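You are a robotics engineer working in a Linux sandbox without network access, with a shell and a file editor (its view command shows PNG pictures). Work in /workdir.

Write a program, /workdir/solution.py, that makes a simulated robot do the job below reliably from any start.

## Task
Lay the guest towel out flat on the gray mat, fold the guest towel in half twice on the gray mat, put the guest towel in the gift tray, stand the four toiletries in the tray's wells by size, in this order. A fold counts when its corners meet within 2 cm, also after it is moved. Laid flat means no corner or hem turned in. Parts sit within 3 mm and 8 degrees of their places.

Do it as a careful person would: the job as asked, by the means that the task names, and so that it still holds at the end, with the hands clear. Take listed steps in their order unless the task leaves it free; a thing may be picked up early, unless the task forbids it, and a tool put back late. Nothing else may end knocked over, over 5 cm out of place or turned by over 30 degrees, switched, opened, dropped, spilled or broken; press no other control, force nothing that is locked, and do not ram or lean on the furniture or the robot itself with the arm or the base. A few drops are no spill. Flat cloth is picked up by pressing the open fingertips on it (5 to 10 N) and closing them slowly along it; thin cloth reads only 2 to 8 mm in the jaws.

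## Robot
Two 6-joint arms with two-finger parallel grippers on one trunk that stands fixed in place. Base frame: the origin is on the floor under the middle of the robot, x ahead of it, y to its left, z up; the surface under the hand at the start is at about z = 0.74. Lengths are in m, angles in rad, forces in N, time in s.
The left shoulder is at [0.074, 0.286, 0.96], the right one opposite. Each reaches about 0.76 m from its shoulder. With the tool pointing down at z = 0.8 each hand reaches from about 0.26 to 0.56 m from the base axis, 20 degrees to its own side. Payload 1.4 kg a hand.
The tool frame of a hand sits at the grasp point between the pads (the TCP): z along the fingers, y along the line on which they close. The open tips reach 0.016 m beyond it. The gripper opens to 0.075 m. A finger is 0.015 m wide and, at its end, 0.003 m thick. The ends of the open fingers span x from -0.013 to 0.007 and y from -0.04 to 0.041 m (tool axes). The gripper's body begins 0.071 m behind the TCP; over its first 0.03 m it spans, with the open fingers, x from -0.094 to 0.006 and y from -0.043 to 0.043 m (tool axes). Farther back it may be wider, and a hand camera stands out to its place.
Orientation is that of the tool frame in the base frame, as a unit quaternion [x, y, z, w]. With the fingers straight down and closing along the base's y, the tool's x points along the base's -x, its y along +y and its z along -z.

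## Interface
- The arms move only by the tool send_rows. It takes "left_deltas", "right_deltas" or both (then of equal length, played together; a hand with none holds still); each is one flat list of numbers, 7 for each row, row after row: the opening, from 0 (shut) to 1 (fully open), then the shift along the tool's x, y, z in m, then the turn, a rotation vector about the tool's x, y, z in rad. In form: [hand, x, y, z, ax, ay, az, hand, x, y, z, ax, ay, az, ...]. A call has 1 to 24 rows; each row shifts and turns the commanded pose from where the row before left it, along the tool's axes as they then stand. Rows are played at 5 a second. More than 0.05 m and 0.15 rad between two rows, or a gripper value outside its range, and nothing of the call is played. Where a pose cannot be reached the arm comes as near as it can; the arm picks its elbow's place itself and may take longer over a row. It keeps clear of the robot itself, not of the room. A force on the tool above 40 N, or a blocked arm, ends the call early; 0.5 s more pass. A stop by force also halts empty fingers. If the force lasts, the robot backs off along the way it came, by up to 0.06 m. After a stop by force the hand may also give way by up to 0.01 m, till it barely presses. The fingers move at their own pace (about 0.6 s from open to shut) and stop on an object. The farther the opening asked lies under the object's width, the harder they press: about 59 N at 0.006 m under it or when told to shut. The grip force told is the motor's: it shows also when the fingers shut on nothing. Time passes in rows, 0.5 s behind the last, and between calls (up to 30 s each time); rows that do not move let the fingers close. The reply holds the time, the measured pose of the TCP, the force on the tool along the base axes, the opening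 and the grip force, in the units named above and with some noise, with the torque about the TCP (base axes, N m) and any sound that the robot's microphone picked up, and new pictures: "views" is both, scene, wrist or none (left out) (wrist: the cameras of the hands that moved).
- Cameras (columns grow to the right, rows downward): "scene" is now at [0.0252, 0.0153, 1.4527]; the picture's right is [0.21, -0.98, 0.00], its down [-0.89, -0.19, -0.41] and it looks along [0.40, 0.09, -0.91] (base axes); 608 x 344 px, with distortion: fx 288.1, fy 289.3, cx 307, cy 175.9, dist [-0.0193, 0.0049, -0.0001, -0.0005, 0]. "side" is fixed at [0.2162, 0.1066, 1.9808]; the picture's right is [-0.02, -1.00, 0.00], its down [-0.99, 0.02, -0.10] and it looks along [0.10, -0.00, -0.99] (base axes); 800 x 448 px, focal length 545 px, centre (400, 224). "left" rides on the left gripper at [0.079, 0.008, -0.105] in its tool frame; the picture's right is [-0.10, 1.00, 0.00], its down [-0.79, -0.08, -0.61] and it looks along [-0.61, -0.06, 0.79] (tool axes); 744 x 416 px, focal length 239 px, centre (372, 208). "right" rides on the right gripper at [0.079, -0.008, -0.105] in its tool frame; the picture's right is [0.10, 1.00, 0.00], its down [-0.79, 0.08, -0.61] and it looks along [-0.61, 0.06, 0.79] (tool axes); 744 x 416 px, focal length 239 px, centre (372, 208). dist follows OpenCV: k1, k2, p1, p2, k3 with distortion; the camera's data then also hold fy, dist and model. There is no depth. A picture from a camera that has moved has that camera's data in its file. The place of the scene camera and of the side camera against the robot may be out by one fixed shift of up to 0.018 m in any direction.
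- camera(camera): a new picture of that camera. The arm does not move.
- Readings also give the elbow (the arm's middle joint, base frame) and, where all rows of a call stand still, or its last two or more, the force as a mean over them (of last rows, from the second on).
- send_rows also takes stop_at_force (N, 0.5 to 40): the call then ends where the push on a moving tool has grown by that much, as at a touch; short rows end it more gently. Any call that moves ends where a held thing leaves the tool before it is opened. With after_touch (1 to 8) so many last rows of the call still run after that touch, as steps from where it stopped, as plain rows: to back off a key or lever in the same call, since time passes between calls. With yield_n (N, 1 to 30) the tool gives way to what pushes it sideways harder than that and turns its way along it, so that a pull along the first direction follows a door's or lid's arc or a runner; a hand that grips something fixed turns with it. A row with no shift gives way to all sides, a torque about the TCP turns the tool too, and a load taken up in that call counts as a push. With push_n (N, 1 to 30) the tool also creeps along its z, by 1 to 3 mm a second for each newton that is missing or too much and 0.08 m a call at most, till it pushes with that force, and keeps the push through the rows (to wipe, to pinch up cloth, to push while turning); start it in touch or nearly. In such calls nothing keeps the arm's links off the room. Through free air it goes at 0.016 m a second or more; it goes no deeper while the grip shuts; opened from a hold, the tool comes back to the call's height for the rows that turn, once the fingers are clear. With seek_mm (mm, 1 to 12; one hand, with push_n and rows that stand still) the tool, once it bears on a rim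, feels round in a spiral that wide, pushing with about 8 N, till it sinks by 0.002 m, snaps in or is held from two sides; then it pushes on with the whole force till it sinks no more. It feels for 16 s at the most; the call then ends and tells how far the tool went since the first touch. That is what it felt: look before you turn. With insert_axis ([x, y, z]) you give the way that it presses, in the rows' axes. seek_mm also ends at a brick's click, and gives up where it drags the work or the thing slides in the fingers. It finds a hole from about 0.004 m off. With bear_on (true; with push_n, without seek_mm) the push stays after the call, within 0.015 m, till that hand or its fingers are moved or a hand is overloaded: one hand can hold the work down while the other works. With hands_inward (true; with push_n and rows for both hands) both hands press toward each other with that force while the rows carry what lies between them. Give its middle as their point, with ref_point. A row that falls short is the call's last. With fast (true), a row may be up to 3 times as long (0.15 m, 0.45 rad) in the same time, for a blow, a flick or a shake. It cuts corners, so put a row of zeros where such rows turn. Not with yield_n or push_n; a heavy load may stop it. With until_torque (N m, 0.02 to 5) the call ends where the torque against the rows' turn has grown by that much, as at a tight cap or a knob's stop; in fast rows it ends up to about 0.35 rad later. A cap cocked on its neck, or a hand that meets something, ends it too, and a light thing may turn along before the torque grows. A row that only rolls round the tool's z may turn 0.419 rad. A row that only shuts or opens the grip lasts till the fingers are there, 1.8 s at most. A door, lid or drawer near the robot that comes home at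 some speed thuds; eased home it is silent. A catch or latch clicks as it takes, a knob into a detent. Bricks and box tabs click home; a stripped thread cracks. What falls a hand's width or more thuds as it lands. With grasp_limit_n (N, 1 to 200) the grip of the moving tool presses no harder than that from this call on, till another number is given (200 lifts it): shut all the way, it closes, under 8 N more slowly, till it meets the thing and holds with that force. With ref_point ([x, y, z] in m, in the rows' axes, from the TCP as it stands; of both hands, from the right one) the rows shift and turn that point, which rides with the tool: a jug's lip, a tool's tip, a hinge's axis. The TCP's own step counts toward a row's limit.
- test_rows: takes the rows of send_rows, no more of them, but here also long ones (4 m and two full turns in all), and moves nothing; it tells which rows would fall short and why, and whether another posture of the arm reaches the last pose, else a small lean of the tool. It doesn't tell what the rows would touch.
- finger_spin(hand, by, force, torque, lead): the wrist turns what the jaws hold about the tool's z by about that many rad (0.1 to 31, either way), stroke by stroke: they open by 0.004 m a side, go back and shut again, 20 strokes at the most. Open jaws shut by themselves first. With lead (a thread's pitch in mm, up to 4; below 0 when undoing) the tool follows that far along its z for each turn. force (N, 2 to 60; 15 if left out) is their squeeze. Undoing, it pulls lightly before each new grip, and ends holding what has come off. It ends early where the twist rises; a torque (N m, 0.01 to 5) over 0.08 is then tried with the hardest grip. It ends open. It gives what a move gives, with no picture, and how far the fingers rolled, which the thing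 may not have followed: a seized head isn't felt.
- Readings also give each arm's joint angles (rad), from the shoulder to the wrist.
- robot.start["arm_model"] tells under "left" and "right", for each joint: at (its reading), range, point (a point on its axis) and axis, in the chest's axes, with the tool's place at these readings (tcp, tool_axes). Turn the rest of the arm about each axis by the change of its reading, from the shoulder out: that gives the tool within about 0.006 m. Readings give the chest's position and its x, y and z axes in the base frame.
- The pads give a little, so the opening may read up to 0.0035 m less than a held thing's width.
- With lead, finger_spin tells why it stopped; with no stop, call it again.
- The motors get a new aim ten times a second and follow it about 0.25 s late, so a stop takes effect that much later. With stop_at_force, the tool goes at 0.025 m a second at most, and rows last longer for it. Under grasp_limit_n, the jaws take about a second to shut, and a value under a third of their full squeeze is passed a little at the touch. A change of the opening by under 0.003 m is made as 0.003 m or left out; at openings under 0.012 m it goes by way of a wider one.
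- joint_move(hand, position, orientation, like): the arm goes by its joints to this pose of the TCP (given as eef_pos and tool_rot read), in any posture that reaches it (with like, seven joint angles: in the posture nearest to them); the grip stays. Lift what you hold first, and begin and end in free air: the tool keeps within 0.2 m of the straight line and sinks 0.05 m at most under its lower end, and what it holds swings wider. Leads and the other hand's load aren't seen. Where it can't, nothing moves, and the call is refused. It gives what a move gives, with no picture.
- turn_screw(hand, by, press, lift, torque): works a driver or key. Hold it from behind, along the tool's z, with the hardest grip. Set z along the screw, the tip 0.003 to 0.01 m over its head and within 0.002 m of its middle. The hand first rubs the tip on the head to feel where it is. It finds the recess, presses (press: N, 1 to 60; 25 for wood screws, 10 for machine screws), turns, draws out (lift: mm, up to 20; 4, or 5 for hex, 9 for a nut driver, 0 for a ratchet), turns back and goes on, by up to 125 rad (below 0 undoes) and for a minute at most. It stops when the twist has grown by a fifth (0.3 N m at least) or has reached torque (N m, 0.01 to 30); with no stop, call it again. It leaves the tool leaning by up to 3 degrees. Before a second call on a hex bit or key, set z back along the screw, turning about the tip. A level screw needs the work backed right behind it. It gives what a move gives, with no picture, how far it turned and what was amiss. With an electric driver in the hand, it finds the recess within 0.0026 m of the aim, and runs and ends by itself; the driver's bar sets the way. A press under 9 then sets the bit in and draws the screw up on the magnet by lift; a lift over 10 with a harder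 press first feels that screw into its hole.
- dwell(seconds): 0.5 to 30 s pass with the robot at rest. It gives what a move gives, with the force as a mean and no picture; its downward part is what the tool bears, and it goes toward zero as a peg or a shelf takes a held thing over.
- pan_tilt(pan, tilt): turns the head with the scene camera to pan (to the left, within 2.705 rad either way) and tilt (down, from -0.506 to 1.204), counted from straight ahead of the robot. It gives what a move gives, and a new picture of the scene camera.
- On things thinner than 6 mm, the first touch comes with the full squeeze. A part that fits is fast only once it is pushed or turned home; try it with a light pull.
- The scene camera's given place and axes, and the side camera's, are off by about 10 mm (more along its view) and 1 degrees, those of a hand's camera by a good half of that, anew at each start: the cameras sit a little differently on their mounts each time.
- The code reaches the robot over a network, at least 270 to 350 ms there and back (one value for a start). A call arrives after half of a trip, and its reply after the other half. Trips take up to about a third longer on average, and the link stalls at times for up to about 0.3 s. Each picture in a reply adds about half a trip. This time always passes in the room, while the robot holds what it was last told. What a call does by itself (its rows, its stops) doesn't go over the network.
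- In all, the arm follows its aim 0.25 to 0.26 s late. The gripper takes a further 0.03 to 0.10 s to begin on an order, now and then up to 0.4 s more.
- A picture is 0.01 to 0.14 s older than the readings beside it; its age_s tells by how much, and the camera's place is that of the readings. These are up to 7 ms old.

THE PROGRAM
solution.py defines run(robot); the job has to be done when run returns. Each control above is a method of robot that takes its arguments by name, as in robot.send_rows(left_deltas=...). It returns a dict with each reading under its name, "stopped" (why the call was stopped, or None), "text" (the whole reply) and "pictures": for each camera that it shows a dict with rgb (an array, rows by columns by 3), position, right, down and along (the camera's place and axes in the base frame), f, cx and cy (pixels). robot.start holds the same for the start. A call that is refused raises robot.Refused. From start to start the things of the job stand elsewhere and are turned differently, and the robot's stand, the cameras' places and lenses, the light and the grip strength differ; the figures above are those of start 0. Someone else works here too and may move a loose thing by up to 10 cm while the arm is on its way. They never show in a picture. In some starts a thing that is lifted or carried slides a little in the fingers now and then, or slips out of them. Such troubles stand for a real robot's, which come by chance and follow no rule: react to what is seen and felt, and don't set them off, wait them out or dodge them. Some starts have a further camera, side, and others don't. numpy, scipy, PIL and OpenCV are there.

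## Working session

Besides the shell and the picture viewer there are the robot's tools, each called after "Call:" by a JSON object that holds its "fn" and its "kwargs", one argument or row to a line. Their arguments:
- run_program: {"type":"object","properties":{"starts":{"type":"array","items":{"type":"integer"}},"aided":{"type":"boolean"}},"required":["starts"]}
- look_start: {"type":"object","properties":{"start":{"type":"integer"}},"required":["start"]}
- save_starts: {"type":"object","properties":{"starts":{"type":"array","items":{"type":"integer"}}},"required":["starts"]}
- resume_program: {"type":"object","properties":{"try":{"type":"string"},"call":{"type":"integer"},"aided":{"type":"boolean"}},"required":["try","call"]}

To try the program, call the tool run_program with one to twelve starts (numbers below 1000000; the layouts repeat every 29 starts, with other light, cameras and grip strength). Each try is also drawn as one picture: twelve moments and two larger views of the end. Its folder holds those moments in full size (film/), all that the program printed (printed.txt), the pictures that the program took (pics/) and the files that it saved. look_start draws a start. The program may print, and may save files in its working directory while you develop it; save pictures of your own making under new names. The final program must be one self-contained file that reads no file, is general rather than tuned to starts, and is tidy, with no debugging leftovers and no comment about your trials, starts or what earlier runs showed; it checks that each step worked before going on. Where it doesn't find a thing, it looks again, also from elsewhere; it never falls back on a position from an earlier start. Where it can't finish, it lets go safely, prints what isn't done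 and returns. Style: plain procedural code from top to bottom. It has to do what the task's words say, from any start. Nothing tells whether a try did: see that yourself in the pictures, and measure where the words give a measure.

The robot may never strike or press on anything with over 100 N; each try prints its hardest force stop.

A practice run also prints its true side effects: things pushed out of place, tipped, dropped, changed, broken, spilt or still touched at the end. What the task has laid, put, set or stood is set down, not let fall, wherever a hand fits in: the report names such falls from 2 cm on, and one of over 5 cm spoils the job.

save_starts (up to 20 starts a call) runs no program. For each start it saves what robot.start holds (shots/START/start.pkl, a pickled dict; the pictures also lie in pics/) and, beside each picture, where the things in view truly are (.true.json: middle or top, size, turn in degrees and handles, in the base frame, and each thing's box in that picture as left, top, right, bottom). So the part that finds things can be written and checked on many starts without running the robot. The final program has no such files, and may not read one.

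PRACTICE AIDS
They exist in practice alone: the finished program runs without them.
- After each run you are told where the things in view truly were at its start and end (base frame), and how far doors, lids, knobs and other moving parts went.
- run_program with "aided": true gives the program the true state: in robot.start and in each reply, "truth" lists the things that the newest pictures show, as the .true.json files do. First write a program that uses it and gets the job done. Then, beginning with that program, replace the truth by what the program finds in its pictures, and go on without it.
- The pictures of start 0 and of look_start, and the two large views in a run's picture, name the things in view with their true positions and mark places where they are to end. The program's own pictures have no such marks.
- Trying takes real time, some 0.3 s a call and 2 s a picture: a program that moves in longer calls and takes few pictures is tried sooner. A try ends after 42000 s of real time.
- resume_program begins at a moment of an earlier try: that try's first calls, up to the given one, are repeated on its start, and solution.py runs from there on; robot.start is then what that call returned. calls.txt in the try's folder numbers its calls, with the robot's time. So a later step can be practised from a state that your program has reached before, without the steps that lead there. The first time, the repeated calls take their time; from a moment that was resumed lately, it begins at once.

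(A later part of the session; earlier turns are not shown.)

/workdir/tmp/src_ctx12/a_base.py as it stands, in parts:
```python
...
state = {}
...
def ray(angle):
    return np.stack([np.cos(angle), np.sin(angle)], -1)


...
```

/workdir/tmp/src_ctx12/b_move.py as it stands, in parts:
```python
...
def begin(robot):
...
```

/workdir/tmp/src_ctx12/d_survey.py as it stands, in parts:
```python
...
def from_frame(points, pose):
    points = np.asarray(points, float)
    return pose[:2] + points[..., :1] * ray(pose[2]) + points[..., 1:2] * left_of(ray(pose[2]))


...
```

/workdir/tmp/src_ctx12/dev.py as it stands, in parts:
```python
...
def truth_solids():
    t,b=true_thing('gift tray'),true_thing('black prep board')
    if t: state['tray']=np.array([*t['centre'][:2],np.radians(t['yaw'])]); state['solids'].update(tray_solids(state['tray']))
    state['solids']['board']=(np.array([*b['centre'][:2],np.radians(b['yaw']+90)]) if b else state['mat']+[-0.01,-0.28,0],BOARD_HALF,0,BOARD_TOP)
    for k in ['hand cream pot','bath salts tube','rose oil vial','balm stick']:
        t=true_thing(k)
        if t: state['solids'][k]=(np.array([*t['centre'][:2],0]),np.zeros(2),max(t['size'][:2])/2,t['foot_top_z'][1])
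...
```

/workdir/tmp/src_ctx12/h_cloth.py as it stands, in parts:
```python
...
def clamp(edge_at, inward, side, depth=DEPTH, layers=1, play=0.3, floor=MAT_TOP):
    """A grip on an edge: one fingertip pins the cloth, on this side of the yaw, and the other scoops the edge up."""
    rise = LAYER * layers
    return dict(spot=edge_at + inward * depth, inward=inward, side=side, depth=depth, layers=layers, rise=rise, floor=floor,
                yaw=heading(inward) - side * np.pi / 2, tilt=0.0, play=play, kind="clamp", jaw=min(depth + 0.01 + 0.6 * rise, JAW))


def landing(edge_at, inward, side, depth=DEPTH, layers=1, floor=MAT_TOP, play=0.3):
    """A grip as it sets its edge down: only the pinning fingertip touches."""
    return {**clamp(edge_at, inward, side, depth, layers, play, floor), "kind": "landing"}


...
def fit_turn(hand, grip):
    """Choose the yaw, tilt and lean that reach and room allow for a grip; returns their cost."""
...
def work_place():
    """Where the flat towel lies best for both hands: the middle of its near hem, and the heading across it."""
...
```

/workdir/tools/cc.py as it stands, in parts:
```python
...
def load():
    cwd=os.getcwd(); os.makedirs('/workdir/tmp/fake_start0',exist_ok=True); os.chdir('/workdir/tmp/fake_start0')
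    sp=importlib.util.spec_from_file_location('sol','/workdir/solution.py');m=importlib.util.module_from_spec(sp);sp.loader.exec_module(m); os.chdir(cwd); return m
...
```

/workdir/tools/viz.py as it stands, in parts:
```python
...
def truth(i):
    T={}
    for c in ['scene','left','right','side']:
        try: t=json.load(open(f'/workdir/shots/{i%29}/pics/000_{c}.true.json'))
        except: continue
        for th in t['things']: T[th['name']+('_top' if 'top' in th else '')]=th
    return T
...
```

```bash
cd /workdir; sed -n 70,90p tools/fake.py | cut -c1-220; sed -n 10,68p src/k_wells.py; sed -n 325,340p src/k_wells.py; cat > tmp/tilts.py <<'E'
import sys,numpy as np,pickle
sys.path[:0]=['/workdir','/workdir/tools']
import viz,solution as S
S.log=lambda *a:None
class R: pass
for n in range(29):
    r=R(); r.start=pickle.load(open(f'/workdir/shots/{n}/start.pkl','rb')); r.known=viz.truth(n); S.begin(r); S.truth_solids.__globals__['state']['mat']=np.array([*r.known['gray mat_top']['top'][:2],0.]); S.truth_solids()
    place=S.state['place']=S.work_place(); half=np.array([.098,.068]); out=[]
    for h in S.HANDS:
        for lie in S.state['tray'][2]+np.array([.5,-.5])*np.pi:
            pose=np.append(S.from_frame(S.COMPARTMENT,S.state['tray']),lie); best=None
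            for side in(1,-1):
                e=S.landing(S.from_frame([half[0],0.015],pose),S.ray(lie+np.pi),side,0.05,4,S.FLOOR,0.1); c=S.fit_turn(h,e)
                if best is None or c<best[0]: best=c,side,e['turn']
            out.append('%s %5.2f s%+d t%+.2f l%.2f'%(h[0],min(best[0],99),best[1],best[2][1],best[2][2]))
    edge=S.from_frame([0.085,-S.LONG/2],place); g=[min(S.fit_turn(h,S.clamp(edge,S.ray(np.pi/2),s,0.05,4,0.1)) for s in(1,-1)) for h in S.HANDS]
    print('%2d'%n,edge.round(2),'grip %.2f %5.2f |'%tuple(g),' | '.join(out))
E
python tmp/tilts.py
```

```text
    d=f'/workdir/tmp/fake_start{n}'; os.system(f'rm -rf {d}; mkdir -p {d}/pics'); os.chdir(d); t0=time.time()
    sp=importlib.util.spec_from_file_location('sol','/workdir/solution.py');m=importlib.util.module_from_spec(sp);sp.loader.exec_module(m)
    f=Fake(n,m); m.run(f); print(n,'ok sim',round(f.r['time_s']),'calls',f.k,'real',round(time.time()-t0)); sys.stdout.flush(); os.system('grep -E "${PAT:-MISS}" log.txt | grep -v TOWEL | grep -v "^  #" | head -20')
def note_tray(pose):
    state["tray"] = pose
    state["solids"].update(tray_solids(pose))
    if "towel" in state["solids"]:
        state["solids"]["towel"] = np.append(from_frame(COMPARTMENT, pose), pose[2]), np.array([0.06, 0.09]), 0.0, 0.795


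def well(name, tray=None):
    return at(from_frame([WELL_LINE, WELLS[name][0]], state["tray"] if tray is None else tray), FLOOR)


def without_load(view):
    """The picture with the towel and the toiletries blanked out."""
    return without_things({**view, "hidden": view["hidden"] | grown(cloth(view) > 0.5, 2)}, state["things"])


def other_views():
    """Pictures of the table from the head and then from the hands, each taken only when it is asked for."""
    park(HANDS)
    yield look("scene")
    for pan in (-0.3, 0.8):
        view = seen("scene", state["robot"].pan_tilt(pan=pan, tilt=1.1))
        state["robot"].pan_tilt(pan=0.3, tilt=1.1)
        yield view
    for hand, x, y in (("right", 0.36, -0.28), ("right", 0.33, -0.05), ("left", 0.33, 0.1), ("left", 0.36, 0.45)):
        travel({hand: ([x, y, 0.97], (bearing(hand, [x, y]), 0.0, 0.3))}, JAW, "wrist")
        view = seen(hand)
        park([hand])
        yield view


def shows(view, name, foot, axes):
    """Whether a picture has a toiletry's colour where it would be at this pose."""
    body, cap = thing_pixels(view, name, foot, axes)
    return own_colour(view, name)[grown(body | cap, 2)].sum() > 0.25 * (cap if name == "pot" else body).sum() > 1


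def take_stock(stood):
    """Note anew where the tray and the toiletries are; returns those of the stood ones that are still in their wells."""
    known, tray = {}, None
    for view in other_views():
        if tray is None:
            tray = tray_near(without_load(view))
            if tray is not None and (length(tray - state["tray"]) > 0.03 or length(tray[:2] - state["tray"][:2]) > 0.008):
                note_tray(tray)
        for name in [name for name in ("pot", "tube", "balm", "vial") if name not in known]:
            pose = (well(name), np.eye(3)) if name in stood else state["things"].get(name)
            if pose is None or not shows(view, name, *pose):
                pose = find_thing(without_things(view, known), name, state["mat"][:2], 0.7)
            if pose is not None:
                known[name] = pose
                note_thing(name, *pose)
        if tray is not None and len(known) == len(TOILETRIES):
            break
    state["things"] = known
    log("stock", tray, [(name, off_truth(name, *pose)) for name, pose in known.items()])
    return {name for name in stood if name in known and length(known[name][0][:2] - well(name)[:2]) < 0.02}


def stand_toiletries():
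    """Stand each toiletry in its well, the widest first; returns the names of those that aren't there in the end."""
    goes, stood = dict.fromkeys(TOILETRIES, 0), set()
    while True:
        stood = take_stock(stood)
        to_do = [name for name in TOILETRIES if name in state["things"] and name not in stood and goes[name] < 6]
        if not to_do:
            return [name for name in TOILETRIES if name not in stood]
        for name in to_do:
            if dev_late(): return to_do
            goes[name] += 1
            if not stand_in_well(name):
                log("AGAIN", name)
                break
            log("DONE", name)
            stood.add(name)
 0 [0.34 0.06] grip 10.39 10.39 | l  0.17 s-1 t+0.05 l0.20 | l  0.10 s+1 t+0.10 l0.00 | r  0.00 s+1 t+0.00 l0.00 | r  0.00 s-1 t+0.00 l0.00
 1 [0.34 0.18] grip 10.49 10.49 | l  0.00 s-1 t+0.00 l0.00 | l  0.00 s+1 t+0.00 l0.00 | r  0.17 s+1 t+0.05 l0.20 | r  0.00 s-1 t+0.00 l0.00
 2 [0.34 0.14] grip 10.31 10.31 | l  0.11 s+1 t-0.05 l0.00 | l  0.00 s+1 t+0.00 l0.00 | r  0.19 s+1 t+0.10 l0.20 | r  0.00 s-1 t+0.00 l0.00
 3 [0.34 0.14] grip 0.05  0.05 | l  0.16 s-1 t+0.00 l0.20 | l  0.00 s+1 t+0.00 l0.00 | r  0.17 s+1 t+0.05 l0.20 | r  0.00 s-1 t+0.00 l0.00
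 4 [0.34 0.15] grip 0.82 10.22 | l  0.00 s-1 t+0.00 l0.00 | l  0.05 s+1 t+0.05 l0.00 | r  0.00 s-1 t+0.00 l0.00 | r  0.00 s+1 t+0.00 l0.00
 5 [0.34 0.16] grip 10.37 10.37 | l  0.07 s-1 t+0.05 l0.00 | l  0.00 s+1 t+0.00 l0.00 | r  0.22 s+1 t+0.15 l0.20 | r  0.00 s-1 t+0.00 l0.00
 6 [0.37 0.11] grip 10.48 10.48 | l  0.26 s+1 t-0.05 l0.20 | l  0.25 s+1 t+0.25 l0.00 | r  0.22 s-1 t-0.05 l0.20 | r  0.00 s-1 t+0.00 l0.00
 7 [0.34 0.06] grip 10.16 10.39 | l  0.17 s-1 t+0.05 l0.20 | l  0.10 s+1 t+0.10 l0.00 | r  0.00 s+1 t+0.00 l0.00 | r  0.00 s-1 t+0.00 l0.00
 8 [0.34 0.16] grip 10.16 10.39 | l  0.00 s-1 t+0.00 l0.00 | l  0.00 s+1 t+0.00 l0.00 | r  0.16 s+1 t+0.00 l0.20 | r  0.00 s-1 t+0.00 l0.00
 9 [0.34 0.06] grip 10.16 10.39 | l  0.17 s-1 t+0.05 l0.20 | l  0.10 s+1 t+0.10 l0.00 | r  0.00 s+1 t+0.00 l0.00 | r  0.00 s-1 t+0.00 l0.00
10 [0.34 0.23] grip 0.21  0.30 | l  0.22 s+1 t+0.15 l0.20 | l  0.00 s-1 t+0.00 l0.00 | r  0.43 s+1 t+0.40 l0.00 | r  0.40 s-1 t+0.15 l0.45
11 [0.37 0.11] grip 10.77 10.77 | l  0.26 s+1 t-0.05 l0.20 | l  0.25 s+1 t+0.25 l0.00 | r  0.22 s-1 t-0.05 l0.20 | r  0.00 s-1 t+0.00 l0.00
12 [0.34 0.18] grip 0.25  0.21 | l  0.00 s-1 t+0.00 l0.00 | l  0.00 s+1 t+0.00 l0.00 | r  0.16 s+1 t+0.00 l0.20 | r  0.00 s-1 t+0.00 l0.00
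13 [0.34 0.12] grip 0.49  0.49 | l  0.05 s-1 t+0.05 l0.00 | l  0.00 s+1 t+0.00 l0.00 | r  0.00 s+1 t+0.00 l0.00 | r  0.00 s-1 t+0.00 l0.00
14 [0.34 0.16] grip 10.25 10.25 | l  0.10 s-1 t+0.10 l0.00 | l  0.00 s+1 t+0.00 l0.00 | r  0.22 s+1 t+0.15 l0.20 | r  0.00 s-1 t+0.00 l0.00
15 [0.37 0.22] grip 0.16  0.60 | l  0.00 s+1 t+0.00 l0.00 | l  0.00 s+1 t+0.00 l0.00 | r  0.46 s+1 t+0.25 l0.45 | r  0.35 s-1 t+0.35 l0.00
16 [0.34 0.06] grip 0.15  0.15 | l  0.62 s+1 t+0.50 l0.45 | l  0.50 s-1 t+0.50 l0.00 | r  0.15 s+1 t+0.15 l0.00 | r  0.15 s-1 t+0.15 l0.00
17 [0.37 0.11] grip 10.38 10.38 | l  0.26 s+1 t-0.05 l0.20 | l  0.25 s+1 t+0.25 l0.00 | r  0.24 s-1 t-0.15 l0.20 | r  0.00 s-1 t+0.00 l0.00
18 [0.37 0.2 ] grip 0.29  0.25 | l  0.38 s+1 t+0.35 l0.20 | l  0.15 s-1 t+0.15 l0.00 | r  0.50 s+1 t+0.50 l0.00 | r  0.46 s-1 t+0.25 l0.45
19 [0.37 0.12] grip 10.39 10.39 | l  0.22 s-1 t+0.15 l0.20 | l  0.15 s+1 t+0.15 l0.00 | r  0.24 s-1 t-0.10 l0.20 | r  0.00 s-1 t+0.00 l0.00
20 [0.37 0.11] grip 10.48 10.48 | l  0.26 s+1 t-0.05 l0.20 | l  0.25 s+1 t+0.25 l0.00 | r  0.22 s-1 t-0.05 l0.20 | r  0.00 s-1 t+0.00 l0.00
21 [0.37 0.22] grip 0.05  0.57 | l  0.16 s+1 t+0.00 l0.20 | l  0.00 s+1 t+0.00 l0.00 | r  0.54 s+1 t+0.40 l0.45 | r  0.40 s-1 t+0.40 l0.00
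22 [0.34 0.09] grip 0.10  0.10 | l  0.40 s+1 t-0.10 l0.45 | l  0.49 s+1 t+0.45 l0.00 | r  0.17 s-1 t+0.00 l0.20 | r  0.05 s-1 t+0.05 l0.00
23 [0.34 0.12] grip 0.49  0.49 | l  0.05 s-1 t+0.05 l0.00 | l  0.00 s+1 t+0.00 l0.00 | r  0.00 s+1 t+0.00 l0.00 | r  0.00 s-1 t+0.00 l0.00
24 [0.34 0.23] grip 10.14 10.22 | l  0.00 s+1 t+0.00 l0.00 | l  0.00 s+1 t+0.00 l0.00 | r  0.39 s+1 t+0.15 l0.45 | r  0.20 s-1 t+0.20 l0.00
25 [0.34 0.23] grip 0.00  0.25 | l  0.17 s+1 t+0.05 l0.20 | l  0.00 s-1 t+0.00 l0.00 | r  0.35 s+1 t+0.35 l0.00 | r  0.30 s-1 t+0.25 l0.20
26 [0.34 0.13] grip 0.00  0.00 | l  0.17 s-1 t+0.05 l0.20 | l  0.05 s+1 t+0.05 l0.00 | r  0.16 s+1 t+0.00 l0.20 | r  0.00 s-1 t+0.00 l0.00
27 [0.34 0.16] grip 10.25 10.25 | l  0.10 s-1 t+0.10 l0.00 | l  0.00 s+1 t+0.00 l0.00 | r  0.22 s+1 t+0.15 l0.20 | r  0.00 s-1 t+0.00 l0.00
28 [0.34 0.21] grip 0.16  0.11 | l  0.26 s+1 t+0.20 l0.20 | l  0.05 s-1 t+0.05 l0.00 | r  0.20 s+1 t+0.20 l0.00 | r  0.26 s-1 t+0.20 l0.20
```

```bash
cd /workdir; ls; wc -l src/*.py; cat src/h_cloth.py
```

```text
__pycache__
pics
runs
shots
solution.py
src
start0
tmp
tools
   139 src/a_base.py
   116 src/b_move.py
   229 src/c_see.py
   147 src/d_survey.py
    76 src/dev.py
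    86 src/e_tray.py
   149 src/f_hand.py
   114 src/g_towel.py
   406 src/h_cloth.py
   177 src/i_fold.py
   139 src/j_things.py
   340 src/k_wells.py
    16 src/l_main.py
    80 src/x10.py
    23 src/x11.py
    65 src/x12.py
   107 src/x2.py
    63 src/x3.py
    69 src/x4.py
    21 src/x5.py
    33 src/x6.py
    37 src/x7.py
    13 src/x8.py
    25 src/x9.py
    25 src/xp.py
  2695 total

# ---------------------------------------------------------------- gripping cloth

DEPTH, INSET, LAYER, SLANT = 0.026, 0.02, 0.0036, 0.75
TURNS = np.stack(np.meshgrid(np.linspace(-1, 1, 9), np.arange(-18, 19) * 0.05, [0, 0.2, 0.45]), -1).reshape(-1, 3)


def clamp(edge_at, inward, side, depth=DEPTH, layers=1, play=0.3, floor=MAT_TOP):
    """A grip on an edge: one fingertip pins the cloth, on this side of the yaw, and the other scoops the edge up."""
    rise = LAYER * layers
    return dict(spot=edge_at + inward * depth, inward=inward, side=side, depth=depth, layers=layers, rise=rise, floor=floor,
                yaw=heading(inward) - side * np.pi / 2, tilt=0.0, play=play, kind="clamp", jaw=min(depth + 0.01 + 0.6 * rise, JAW))


def landing(edge_at, inward, side, depth=DEPTH, layers=1, floor=MAT_TOP, play=0.3):
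    """A grip as it sets its edge down: only the pinning fingertip touches."""
    return {**clamp(edge_at, inward, side, depth, layers, play, floor), "kind": "landing"}


def peel(edge_at, inward, side, depth, floor, slope):
    """A clamp on the top layer alone, which lies at a floor's height; its scooping finger keeps over the layers below."""
    return {**clamp(edge_at, inward, side, depth, 1, 0.2, floor), "kind": "peel", "slope": slope}


def clamp_pose(grip, jaw, yaw, tilt, lean):
    """The fingertips' middle and the hand's angles when a grip has closed to this opening."""
    cant = np.arcsin(grip["rise"] / max(jaw, 0.008 + 1.1 * grip["rise"]))
    cant = {"landing": -0.12, "peel": grip.get("slope")}.get(grip["kind"], cant) - lean
    place = grip["spot"] - grip["side"] * left_of(ray(yaw)) * jaw * np.cos(cant)[..., None] / 2
    height = grip["floor"] + grip["rise"] - jaw * np.sin(cant) / 2 + 0.005 * np.abs(np.sin(tilt))
    return at(place, height), np.stack([yaw, grip["side"] * cant, tilt], -1)


def clamp_step(grip, jaw, shift, rows=1):
    tip, angles = clamp_pose(grip, max(jaw, 0.004 + grip["rise"]), *grip["turn"])
    return tip_step(tip + shift, grip_axes(angles), jaw, rows)


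def fit_turn(hand, grip):
    """Choose the yaw, tilt and lean that reach and room allow for a grip; returns their cost."""
    def lack_of(turns):
        lack = 0.0
        for jaw in (grip["jaw"], 0.004 + grip["rise"]):
            tip, angles = clamp_pose(grip, jaw, *turns.T)
            axes = grip_axes(angles)
            pressed = tip - axes[..., 2] * TIP - UP * 0.006
            lack = lack + shortfall(hand, tip, axes, jaw) + np.maximum(0.5 - reach_margin(hand, pressed, axes) / 0.09, 0)
        return lack
    changes = TURNS[(TURNS[:, 2] == 0) | (grip["kind"] == "landing")] * [grip["play"], 1, 1] - [0, grip["tilt"], 0]
    options = changes + [grip["yaw"], grip["tilt"], 0]
    grip["turn"], cost = cheapest(options, length(changes * [2, 1, 0.8]), lack_of)
    return cost


def holding(hand, least=0.0008):
    return state["jaw"][hand] == 0 and grip_width(hand) > least


def press(hand, force, rows):
    """Let the fingertips sink till they bear on what is under them."""
    down = {"insert_axis": (-state["aim"][hand][1][2]).tolist()} if abs(aimed_angles(hand)[2]) > 0.15 else {}
    move({hand: [step(rows=rows)]}, push_n=force, **down)


def take(grips, rim):
    """Grip the cloth where it lies as the rim tells, with a second try; returns whether the hands hold it."""
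    for least in (0.0022, 0.0012):
        if max(fit_turn(h, grip) for h, grip in grips.items()) > 14:
            return False
        poses = {h: clamp_pose(grip, grip["jaw"], *grip["turn"]) for h, grip in grips.items()}
        if not travel({h: (tip + UP * 0.06, angles) for h, (tip, angles) in poses.items()}, JAW, "wrist"):
            return False
        shifts, over, closing = {}, {}, {}
        for hand, grip in grips.items():
            stack = grip["floor"] + grip["rise"] - ground(grip["spot"])
            shifts[hand] = drift(seen(hand), rim, grip["spot"], 0.06 + 4 * stack, grip["floor"] + grip["rise"])
            log("drift", hand, shifts[hand], grip["turn"], grip["spot"])
            if shifts[hand] is None:
                return False
            over[hand] = clamp_step(grip, grip["jaw"], at(shifts[hand], 0.007 + 0.65 * stack), 3)
        if not move({h: [leg] for h, leg in over.items()}):
            return False
        settle({h: leg[:2] for h, leg in over.items()}, 0.002, 2)
        for hand, grip in grips.items():
            press(hand, 6.5, 8 + int((grip["floor"] + grip["rise"] - ground(grip["spot"])) / 0.004))
            tip, angles = poses[hand]
            log("down", hand, fingertip(hand) - tip - at(shifts[hand], 0.0), grip_angles(measured(hand)[1]), state["reply"][hand + "_ft_force"])
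            sunk = aimed_tip(hand) - tip + at(-0.008 * ray(angles[0]) * np.sin(angles[2]), 0.001 - 0.002 * ramp(length(tip[:2] - arm_base(hand)), 0.22, 0.32))
            closing[hand] = [clamp_step(grip, jaw, sunk) for jaw in np.arange(grip["jaw"], 0.0085 + grip["rise"], -0.004)]
            closing[hand] += [clamp_step(grip, 0.0, sunk + UP * 0.0003 * k) for k in range(4)]
        move({h: legs[:-4] for h, legs in closing.items()})
        move({h: legs[-4:] for h, legs in closing.items()}, views=DEV_VIEWS)
        for hand, grip in grips.items():
            if state["jaw"][hand] > 0 or state["reply"][hand + "_finger_force"] < 25:
                move({hand: [step(jaw=0.0), step(rows=2)]})
                log("squeeze", state["reply"][hand + "_finger_force"])
            log("closed", hand, fingertip(hand) - clamp_pose(grip, 0.004 + grip["rise"], *grip["turn"])[0] - at(shifts[hand], 0.0), grip_width(hand), state["reply"][hand + "_ft_force"])
            if holding(hand, least):
                grip["spot"] = grip["spot"] + shifts[hand]
            else:
                move({hand: [step(jaw=grip["jaw"], rows=4)]})
        grips = {h: grip for h, grip in grips.items() if not holding(h)}
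        if not grips:
            return True
    return False


def carry(tracks, speed=0.035, views=None):
    """Lead gripping hands along their tracks (fingertip place and wished angles); returns whether they still hold."""
    paths, before = {h: [] for h in tracks}, {h: (aimed_tip(h), aimed_angles(h)) for h in tracks}
    for stops in zip(*tracks.values()):
        after = {h: (tip, unwound(h, tip, wish)) for h, (tip, wish) in zip(tracks, stops)}
        count = 1 + int(max(length(after[h][0] - before[h][0]) for h in tracks) / (2.01 * speed + 0.02))
        for hand in tracks:
            paths[hand] += [air_step(hand, *(a + (b - a) * k / count for a, b in zip(before[hand], after[hand])))
                            for k in range(1, count + 1)]
        before = after
    return move(paths, speed, views) and all(holding(h) for h in tracks)


def hover(grip, back, height, cant):
    """A track's stop over a grip's place, so far toward the cloth's body, with the fingers leaning that way."""
    yaw, tilt, lean = grip["turn"]
    return at(grip["spot"] + grip["inward"] * back, grip["floor"] + height), (yaw, grip["side"] * (cant - 1.5 * lean), tilt)


def laying(grip, hang, drag):
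    """The track that brushes hanging cloth down, so that it lies flat behind its edge when that has come to a grip's place."""
    stops = [(hang + drag + 0.01, hang + 0.04, 0.15), (hang + drag - 0.025, hang, 0.25),
             (hang + drag - 0.08, hang - 0.045, 0.3), (0.025, 0.028 + grip["rise"], 0.3)]
    return [hover(grip, *stop) for stop in stops]


def steady_tilt(hand, grip, track_of):
    """Give a grip the tilt that also serves the track that goes with it; returns what the two cost."""
    fit_turn(hand, grip)
    grip["tilt"] = grip["turn"][1]
    for tip, (yaw, cant, _) in track_of(grip):
        grip["tilt"] = eased(hand, tip, (yaw, cant, grip["tilt"]), 0.008)[0][2]
    cost = fit_turn(hand, grip)
    return cost + 0.5 * abs(grip["turn"][1]) + max(eased(hand, tip, wish, 0.008)[1] for tip, wish in track_of(grip))


def poise(grips, height=0.012):
    """Bring the held edges to rest so high over their places, in the posture in which they are set down."""
    over = {h: clamp_step(grip, 0.0, UP * height, 2) for h, grip in grips.items()}
    move({h: [leg] for h, leg in over.items()})
    settle({h: leg[:2] for h, leg in over.items()})


def set_down(grips, height=0.012, brush=0.0):
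    """From their poise: pin the held edges, let them unroll, brush over them so far, and lift the hands off."""
    paths = {}
    for hand, grip in grips.items():
        (aim_p, aim_R), (p, R, _, _) = state["aim"][hand], clamp_step(grip, 0.0, UP * height)
        log("set", hand, measured(hand)[0] - p, grip["spot"], grip["turn"])
        off, twist = aim_p - p - UP * 0.002, aim_R @ R.T
        legs = [clamp_step(grip, 0.0, off, 4)]
        legs += [clamp_step(grip, jaw, off) for jaw in np.linspace(0.008 + grip["rise"], grip["jaw"], 8)]
        legs += [clamp_step(grip, grip["jaw"], off + UP * z, 2) for z in (0.0, 0.015)]
        tip, angles = clamp_pose(grip, grip["jaw"], *grip["turn"])
        tip = tip + off - at(grip["inward"] * brush, 0.0)
        paths[hand] = [step(p, twist @ R, jaw, rows) for p, R, jaw, rows in legs]
        paths[hand] += [air_step(hand, tip + UP * z, angles, grip["jaw"], rows) for z, rows in ((0.015, 1 + int(brush / 0.01)), (0.03, 2), (0.07, 2))]
    if state.get("fine"):
        move({h: path[:10] for h, path in paths.items()}, views=DEV_VIEWS); tw("opened")
        paths = {h: path[10:] for h, path in paths.items()}
    move(paths)


def slip_out(grips, height=0.012):
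    """From their poise: lower the held edges with the fingers aslant, open them a little, and draw them out from under the cloth."""
    paths = {}
    for hand, grip in grips.items():
        off = aimed_tip(hand) - clamp_pose(grip, 0.004 + grip["rise"], *grip["turn"])[0] - UP * height
        yaw, tilt, _ = grip["turn"]
        rest = grip["floor"] + 0.6 * (grip["floor"] - ground(grip["spot"])) + 0.002
        paths[hand] = []
        for out, up, jaw, rows in ((0.0, 0.015, 0.0, 5), (0.0, 0.0, 0.0, 4), (0.0, 0.0, 0.016 + grip["rise"], 3),
                                   (grip["depth"], 0.002, 0.016 + grip["rise"], 7), (grip["depth"] + 0.015, 0.012, 0.03, 2), (grip["depth"] + 0.02, 0.07, 0.04, 2)):
            lower = at(grip["spot"] - grip["inward"] * (out + grip["rise"]), rest + up) + off
            tip = lower + (at(grip["inward"], 0.0) * np.cos(SLANT) + UP * np.sin(SLANT)) * max(jaw, grip["rise"]) / 2
            paths[hand].append(air_step(hand, tip, (yaw, grip["side"] * SLANT, tilt), jaw, rows))
    move({h: path[:3] for h, path in paths.items()}, views=DEV_VIEWS); tw("opened")
    move({h: path[3:] for h, path in paths.items()})


def let_go():
    """Trail whatever cloth the hands hold down onto the mat, and open them."""
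    held = [h for h in HANDS if holding(h) and aimed_tip(h)[2] > 0.82]
    stops = {h: [(0.14, SIDE[h] * (0.15 if len(held) > 1 else -0.03), 0.95), (0.02, SIDE[h] * 0.15, 0.77)] for h in held}
    if held:
        carry({h: [(at(from_frame(stop[:2], state["place"]), stop[2]), aimed_angles(h) * [1, 0, 0]) for stop in stops[h]] for h in held})
    for hand in HANDS:
        if state["jaw"][hand] == 0:
            move({hand: [air_step(hand, aimed_tip(hand) + UP * z, aimed_angles(hand), 0.04, 3) for z in (0.0, 0.06)]})


# ---------------------------------------------------------------- laying the towel flat

def room_around(points):
    """How far these places on the mat are from all that stands on it."""
    return np.min([box_distance(in_frame(points, pose), half) - rounding for pose, half, rounding, _ in state["solids"].values()], 0)


def hem_clamp(place, hand):
    return clamp(from_frame([0.0, SIDE[hand] * (LONG / 2 - INSET)], place), ray(place[2]), -1)


def work_place():
    """Where the flat towel lies best for both hands: the middle of its near hem, and the heading across it."""
    mat, options = state["mat"], []
    near = max(0.014 - MAT[0], 0.255 - mat[0])
    for v in np.arange(-0.15, MAT[1] - LONG / 2 - 0.02, 0.01):
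        place = np.append(from_frame([near, v], mat), mat[2])
        room = room_around(from_frame(box_points([0, -LONG / 2, 0], [SHORT, LONG / 2, 0], (9, 9, 1))[:, :2], place)).min()
        if room > 0.025 and len(options) < 8:
            far = turned_over(hem_clamp(place, "right"), from_frame([SHORT / 2 + 0.022, -LONG / 2], place), -left_of(ray(mat[2])), INSET + 0.01, DEPTH)
            cost = fit_turn("right", hem_clamp(place, "right")) + fit_turn("right", far)
            cost += fit_turn("left", clamp(from_frame([0.09, -LONG / 2], place), left_of(ray(mat[2])), 1, 0.035, 2, 0.15))
            options.append((cost - 8 * min(room, 0.045) + 2 * v, place))
    log("place", [(round(float(c), 2), round(float(p[1]), 3)) for c, p in options])
    return min(options, key=lambda option: option[0])[1] if options else None


def corner_clamp(tip, onward, side, inset=INSET):
    """A grip on the hem that runs on from a tip, or on the one that runs back from it."""
    along = tip["on"] if onward else tip["back"]
    return {**clamp(tip["at"] + along * inset, left_of(along) * (1 if onward else -1), side, play=0.45), "inset": inset}


def free_corner(rim, shown):
    """A grip for the left hand on what looks most like a free corner."""
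    options = []
    for tip in tips(rim, shown):
        for side in (1, -1):
            grip = corner_clamp(tip, False, side)
            looks = 0.8 * abs(tip["angle"] - 1.57) - 8 * length(tip["at"] - rim.mean(0)) + 3 * tip["at"][0]
            options.append((looks + 0.3 * fit_turn("left", grip) + 0.3 * (side > 0), grip))
    cost, grip = min(options, key=lambda option: option[0], default=(np.inf, None))
    return grip if cost < 1.5 else None


def anchor_for(middle):
    """Where a swung corner is best put down: well away from the heap, on its near right, and handy for the right hand."""
    place = state["place"]
    spots = from_frame(plan_grid(0.015, (0.0, -LONG / 2 - 0.06), (0.11, 0.0)).reshape(-1, 2), place)
    far, room = length(spots - middle), room_around(spots)
    cost = 6 * np.abs(spots[:, 0] - middle[0] + 0.09) + 30 * np.maximum(0.295 - far, 0) + 1.5 * np.maximum(far - 0.32, 0)
    cost += 15 * np.maximum(0.045 - room, 0) + 10 * (room < 0.025) + 6 * np.maximum(length(spots - arm_base("right")) - 0.54, 0)
    best = np.argsort(cost)[:8]
    cost = cost[best] + [0.6 * fit_turn("right", clamp(spot + [0.0, INSET], ray(place[2]), -1)) for spot in spots[best]]
    return np.append(spots[best[cost.argmin()]], place[2] + 0.2)


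def swing(grip, middle, low):
    """Open the heap by the held corner, which ends within the right hand's reach; returns where, or None.

    Low, the corner peels the heap open over its far side; otherwise the towel is hung up and trailed out."""
    top = from_frame([0.13, LONG / 2 + 0.05], state["place"])
    anchor = anchor_for(middle if low else top)
    end = landing(from_frame([INSET, 0.0], anchor), left_of(ray(anchor[2])), -grip["side"], play=0.9)
    log("anchor", anchor, anchor[:2] - middle, fit_turn("left", end), end["turn"])
    start, first = aimed_tip("left")[:2], aimed_angles("left") * [1, 0, 0]
    last = unwound("left", end["spot"], [end["turn"][0], 0, 0])
    if low:
        out, over = middle[0] + 0.09, min(anchor[1], middle[1] - 0.28)
        stops = [((start + [out, start[1] - 0.03]) / 2, 0.075, 0.2), ([out, start[1] - 0.04], 0.1, 0.4),
                 ([out - 0.01, (start[1] + over) / 2 - 0.03], 0.1, 0.6), ([out - 0.04, over], 0.1, 0.8),
                 (from_frame([0.05, -0.005], anchor), 0.08, 1.0)]
    else:
        stops = [((start + top) / 2, 0.2, 0.3), (top, 0.32, 1.0)]
        stops += [(top + (end["spot"] - top) * run, z, 1.0) for run, z in ((0.05, 0.31), (0.2, 0.26), (0.5, 0.16), (0.8, 0.07))]
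    track = [(at(xy, CLOTH_TOP + z), first + (last - first) * turned) for xy, z, turned in [(start, 0.035, 0.0)] + stops]
    if not carry({"left": track + [hover(end, 0.01, 0.025, 0.2)]}, 0.03):
        return None
    move({"left": [clamp_step(end, 0.0, UP * 0.012, 3)]})
    set_down({"left": end})
    return anchor[:2]


def hem_pairs(rim, shown, corner):
    """Pairs of the rim's tips, in the rim's order, each with a doubt that they end a long hem.

    Where a corner is known to lie, its hems may still be gathered into pleats."""
    found, pairs = tips(rim, shown), []

    def run(a, b):
        return (b["index"] - a["index"]) % len(rim) * 0.002

    def short_hem(a, b):
        square = max(a["angle"], b["angle"]) < 1.95
        return square and 0.2 < length(b["at"] - a["at"]) < SHORT + 0.01 and 0.225 < run(a, b) < SHORT + 0.028 and bow(rim, a["at"], b["at"]) < 0.03
    for a in found:
        for b in found:
            chord = b["at"] - a["at"]
            known = corner is not None and min(length(tip["at"] - corner) for tip in (a, b)) < 0.07
            if 0.13 < length(chord) < LONG + 0.07 and run(a, b) < 0.5 and (known or not short_hem(a, b)):
                beside = any(short_hem(c, a) or short_hem(b, c) for c in found)
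                doubt = 4 * sum(max(tip["angle"] - 1.85, 0) for tip in (a, b)) - 0.7 * beside + (-0.5 if known else 0.9 * (corner is not None))
                doubt += (3 if known else 6 if beside else 20) * max(0.3 - run(a, b), 0)
                doubt += 12 * max(run(a, b) - 0.41, 0) + 15 * max(length(chord) - LONG, 0)
                doubt += 4 * (1 - max(a["on"] @ unit(chord), -b["back"] @ unit(chord)))
                doubt += sum(4 * max(2.1 - c["angle"], 0) for c in found if 0 < run(a, c) < run(a, b))
                bulge = ((a["at"] - np.roll(rim, -a["index"], 0)[:int(run(a, b) / 0.002)]) @ left_of(unit(chord))).max()
                pairs.append((doubt + 25 * max(bulge - 0.05, 0), a, b))
    return pairs


def long_hem(rim, shown, corner, far_doubt):
    """Grips for both hands on what looks like the corners of a long hem, or None."""
    pairs = [(doubt + far_doubt * (b["at"][1] > a["at"][1]), a, b) for doubt, a, b in hem_pairs(rim, shown, corner)]
    for doubt, a, b in sorted(pairs, key=lambda pair: pair[0])[:4]:
        near = b["at"][1] < a["at"][1]
        clean = bow(rim, a["at"], b["at"]) < 0.025 and length(a["at"] - b["at"]) > LONG - 0.04
        grips = {}
        for hand, tip in (("right", b if near else a), ("left", a if near else b)):
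            inset = 0.045 if clean and (tip["angle"] < 1.62 or hand == "right") else INSET
            grips[hand] = corner_clamp(tip, tip is a, -1 if near else 1, inset)
        cost = sum(fit_turn(h, grip) for h, grip in grips.items())
        log("pair", true_pair(a["at"], b["at"]), round(doubt, 2), round(cost, 2), length(a["at"] - b["at"]), [g["inset"] for g in grips.values()], a["angle"], b["angle"])
        if doubt < 1.5 and cost < 10:
            return grips
    return None


def take_both(grips, rim):
    """Grip a hem with both hands; where its ends lie close, the right one first draws its end out of the left one's way."""
    apart = grips["right"]["spot"] - grips["left"]["spot"]
    if length(apart) > 0.25:
        return take(grips, rim)
    if not take({"right": grips["right"]}, rim):
        return False
    tip, angles = aimed_tip("right"), aimed_angles("right") * [1, 0, 1]
    aside = tip[:2] + unit(unit(apart) + [0, -1]) * (0.265 - length(apart))
    return carry({"right": [(tip + UP * 0.04, angles), (at(aside, 0.84), angles)]}, 0.03) and take({"left": grips["left"]}, rim)


def spread(held):
    """With a long hem in both hands: hang the towel, draw the hem taut, and lay the towel down toward the robot."""
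    place, hang, lifts = state["place"], SHORT - DEPTH, {}
    sideways = {h: SIDE[h] * (LONG / 2 - grip["inset"] - 0.001) for h, grip in held.items()}
    for hand, grip in held.items():
        start, first = aimed_tip(hand), aimed_angles(hand) * [1, 0, 1]
        top, wish = from_frame([0.1, sideways[hand] - SIDE[hand] * 0.018], place), np.array([place[2] + np.pi / 2, 0, first[2]])
        lifts[hand] = [(at(start[:2] + (top - start[:2]) * run - grip["inward"] * back, max(MAT_TOP + z, start[2])), first + (wish - first) * run)
                       for run, back, z in ((0.0, 0.01, 0.025), (0.4, 0.035, 0.07), (0.8, 0.02, 0.18), (1, 0.0, 0.29), (1, 0.0, 0.29))]
    if not carry(lifts, 0.035, DEV_SCENE):
        return False
    for slack in (0.018, 0.009, 0.0):
        if slack < 0.018:
            move({h: [air_step(h, at(from_frame([0.1, sideways[h] - SIDE[h] * slack], place), lift[-1][0][2]), lift[-1][1], rows=2), step()]
                  for h, lift in lifts.items()})
        lacking = sideways["left"] - sideways["right"] - 2 * slack - length(fingertip("left") - fingertip("right"))
        log("stretch", slack, lacking)
        if lacking > 0.014:
            sideways = {h: sideways[h] - SIDE[h] * (slack + lacking / 2 - 0.003) for h in HANDS}
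            break
    tw("hung1")
    grips = {h: landing(from_frame([0.0, sideways[h]], place), ray(place[2]), -1) for h in HANDS}
    for drag in (0.05, 0.035, 0.02, 0.005):
        costs = [steady_tilt(h, grip, lambda grip: laying(grip, hang, drag)) for h, grip in grips.items()]
        if max(costs) < 10:
            break
    log("spread", lacking, drag, costs, [g["turn"] for g in grips.values()])
    tracks = {h: laying(grip, hang, drag) for h, grip in grips.items()}
    if not carry({h: track[:1] * 4 + track[1:] for h, track in tracks.items()}, 0.028):
        return False
    poise(grips)
    set_down(grips)
    return True


def lay_flat():
    """Open the towel out until it lies flat; returns its rim, or None."""
    spreads, swings, corner = 0, 0, None
    for _ in range(20):
        park(HANDS)
        rim, shown = towel_outline()
        if rim is None:
            continue
        tw("look")
        uneven, opened = unevenness(rim, shown, np.array([SHORT, LONG])), area(rim) / (LONG * SHORT)
        log("uneven", uneven, opened)
        if uneven.max() < 1:
            return rim
        if dev_late(): return None
        promising = opened > 0.68 + 0.04 * spreads or corner is not None
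        grips = long_hem(rim, shown, corner, 1.5 if swings == 1 and not spreads else 0.5) if promising and spreads < 4 else None
        if grips:
            done = take_both(grips, rim) and spread(grips)
            spreads, corner = spreads + 1, None if done or spreads else corner
            if not done and holding("left") and not holding("right") and aimed_tip("left")[2] > 0.82:
                log("LOST")
                move({"right": [step(jaw=0.04)]})
                park(["right"])
                corner, spreads = swing(grips["left"], rim.mean(0), False), 0
        else:
            grip = free_corner(rim, shown)
            corner = swing(grip, rim.mean(0), not swings) if grip and take({"left": grip}, rim) else None
            done = corner is not None
            spreads, swings = 0, swings + done
        if not done:
            log("MISS")
            let_go()
    return None
```

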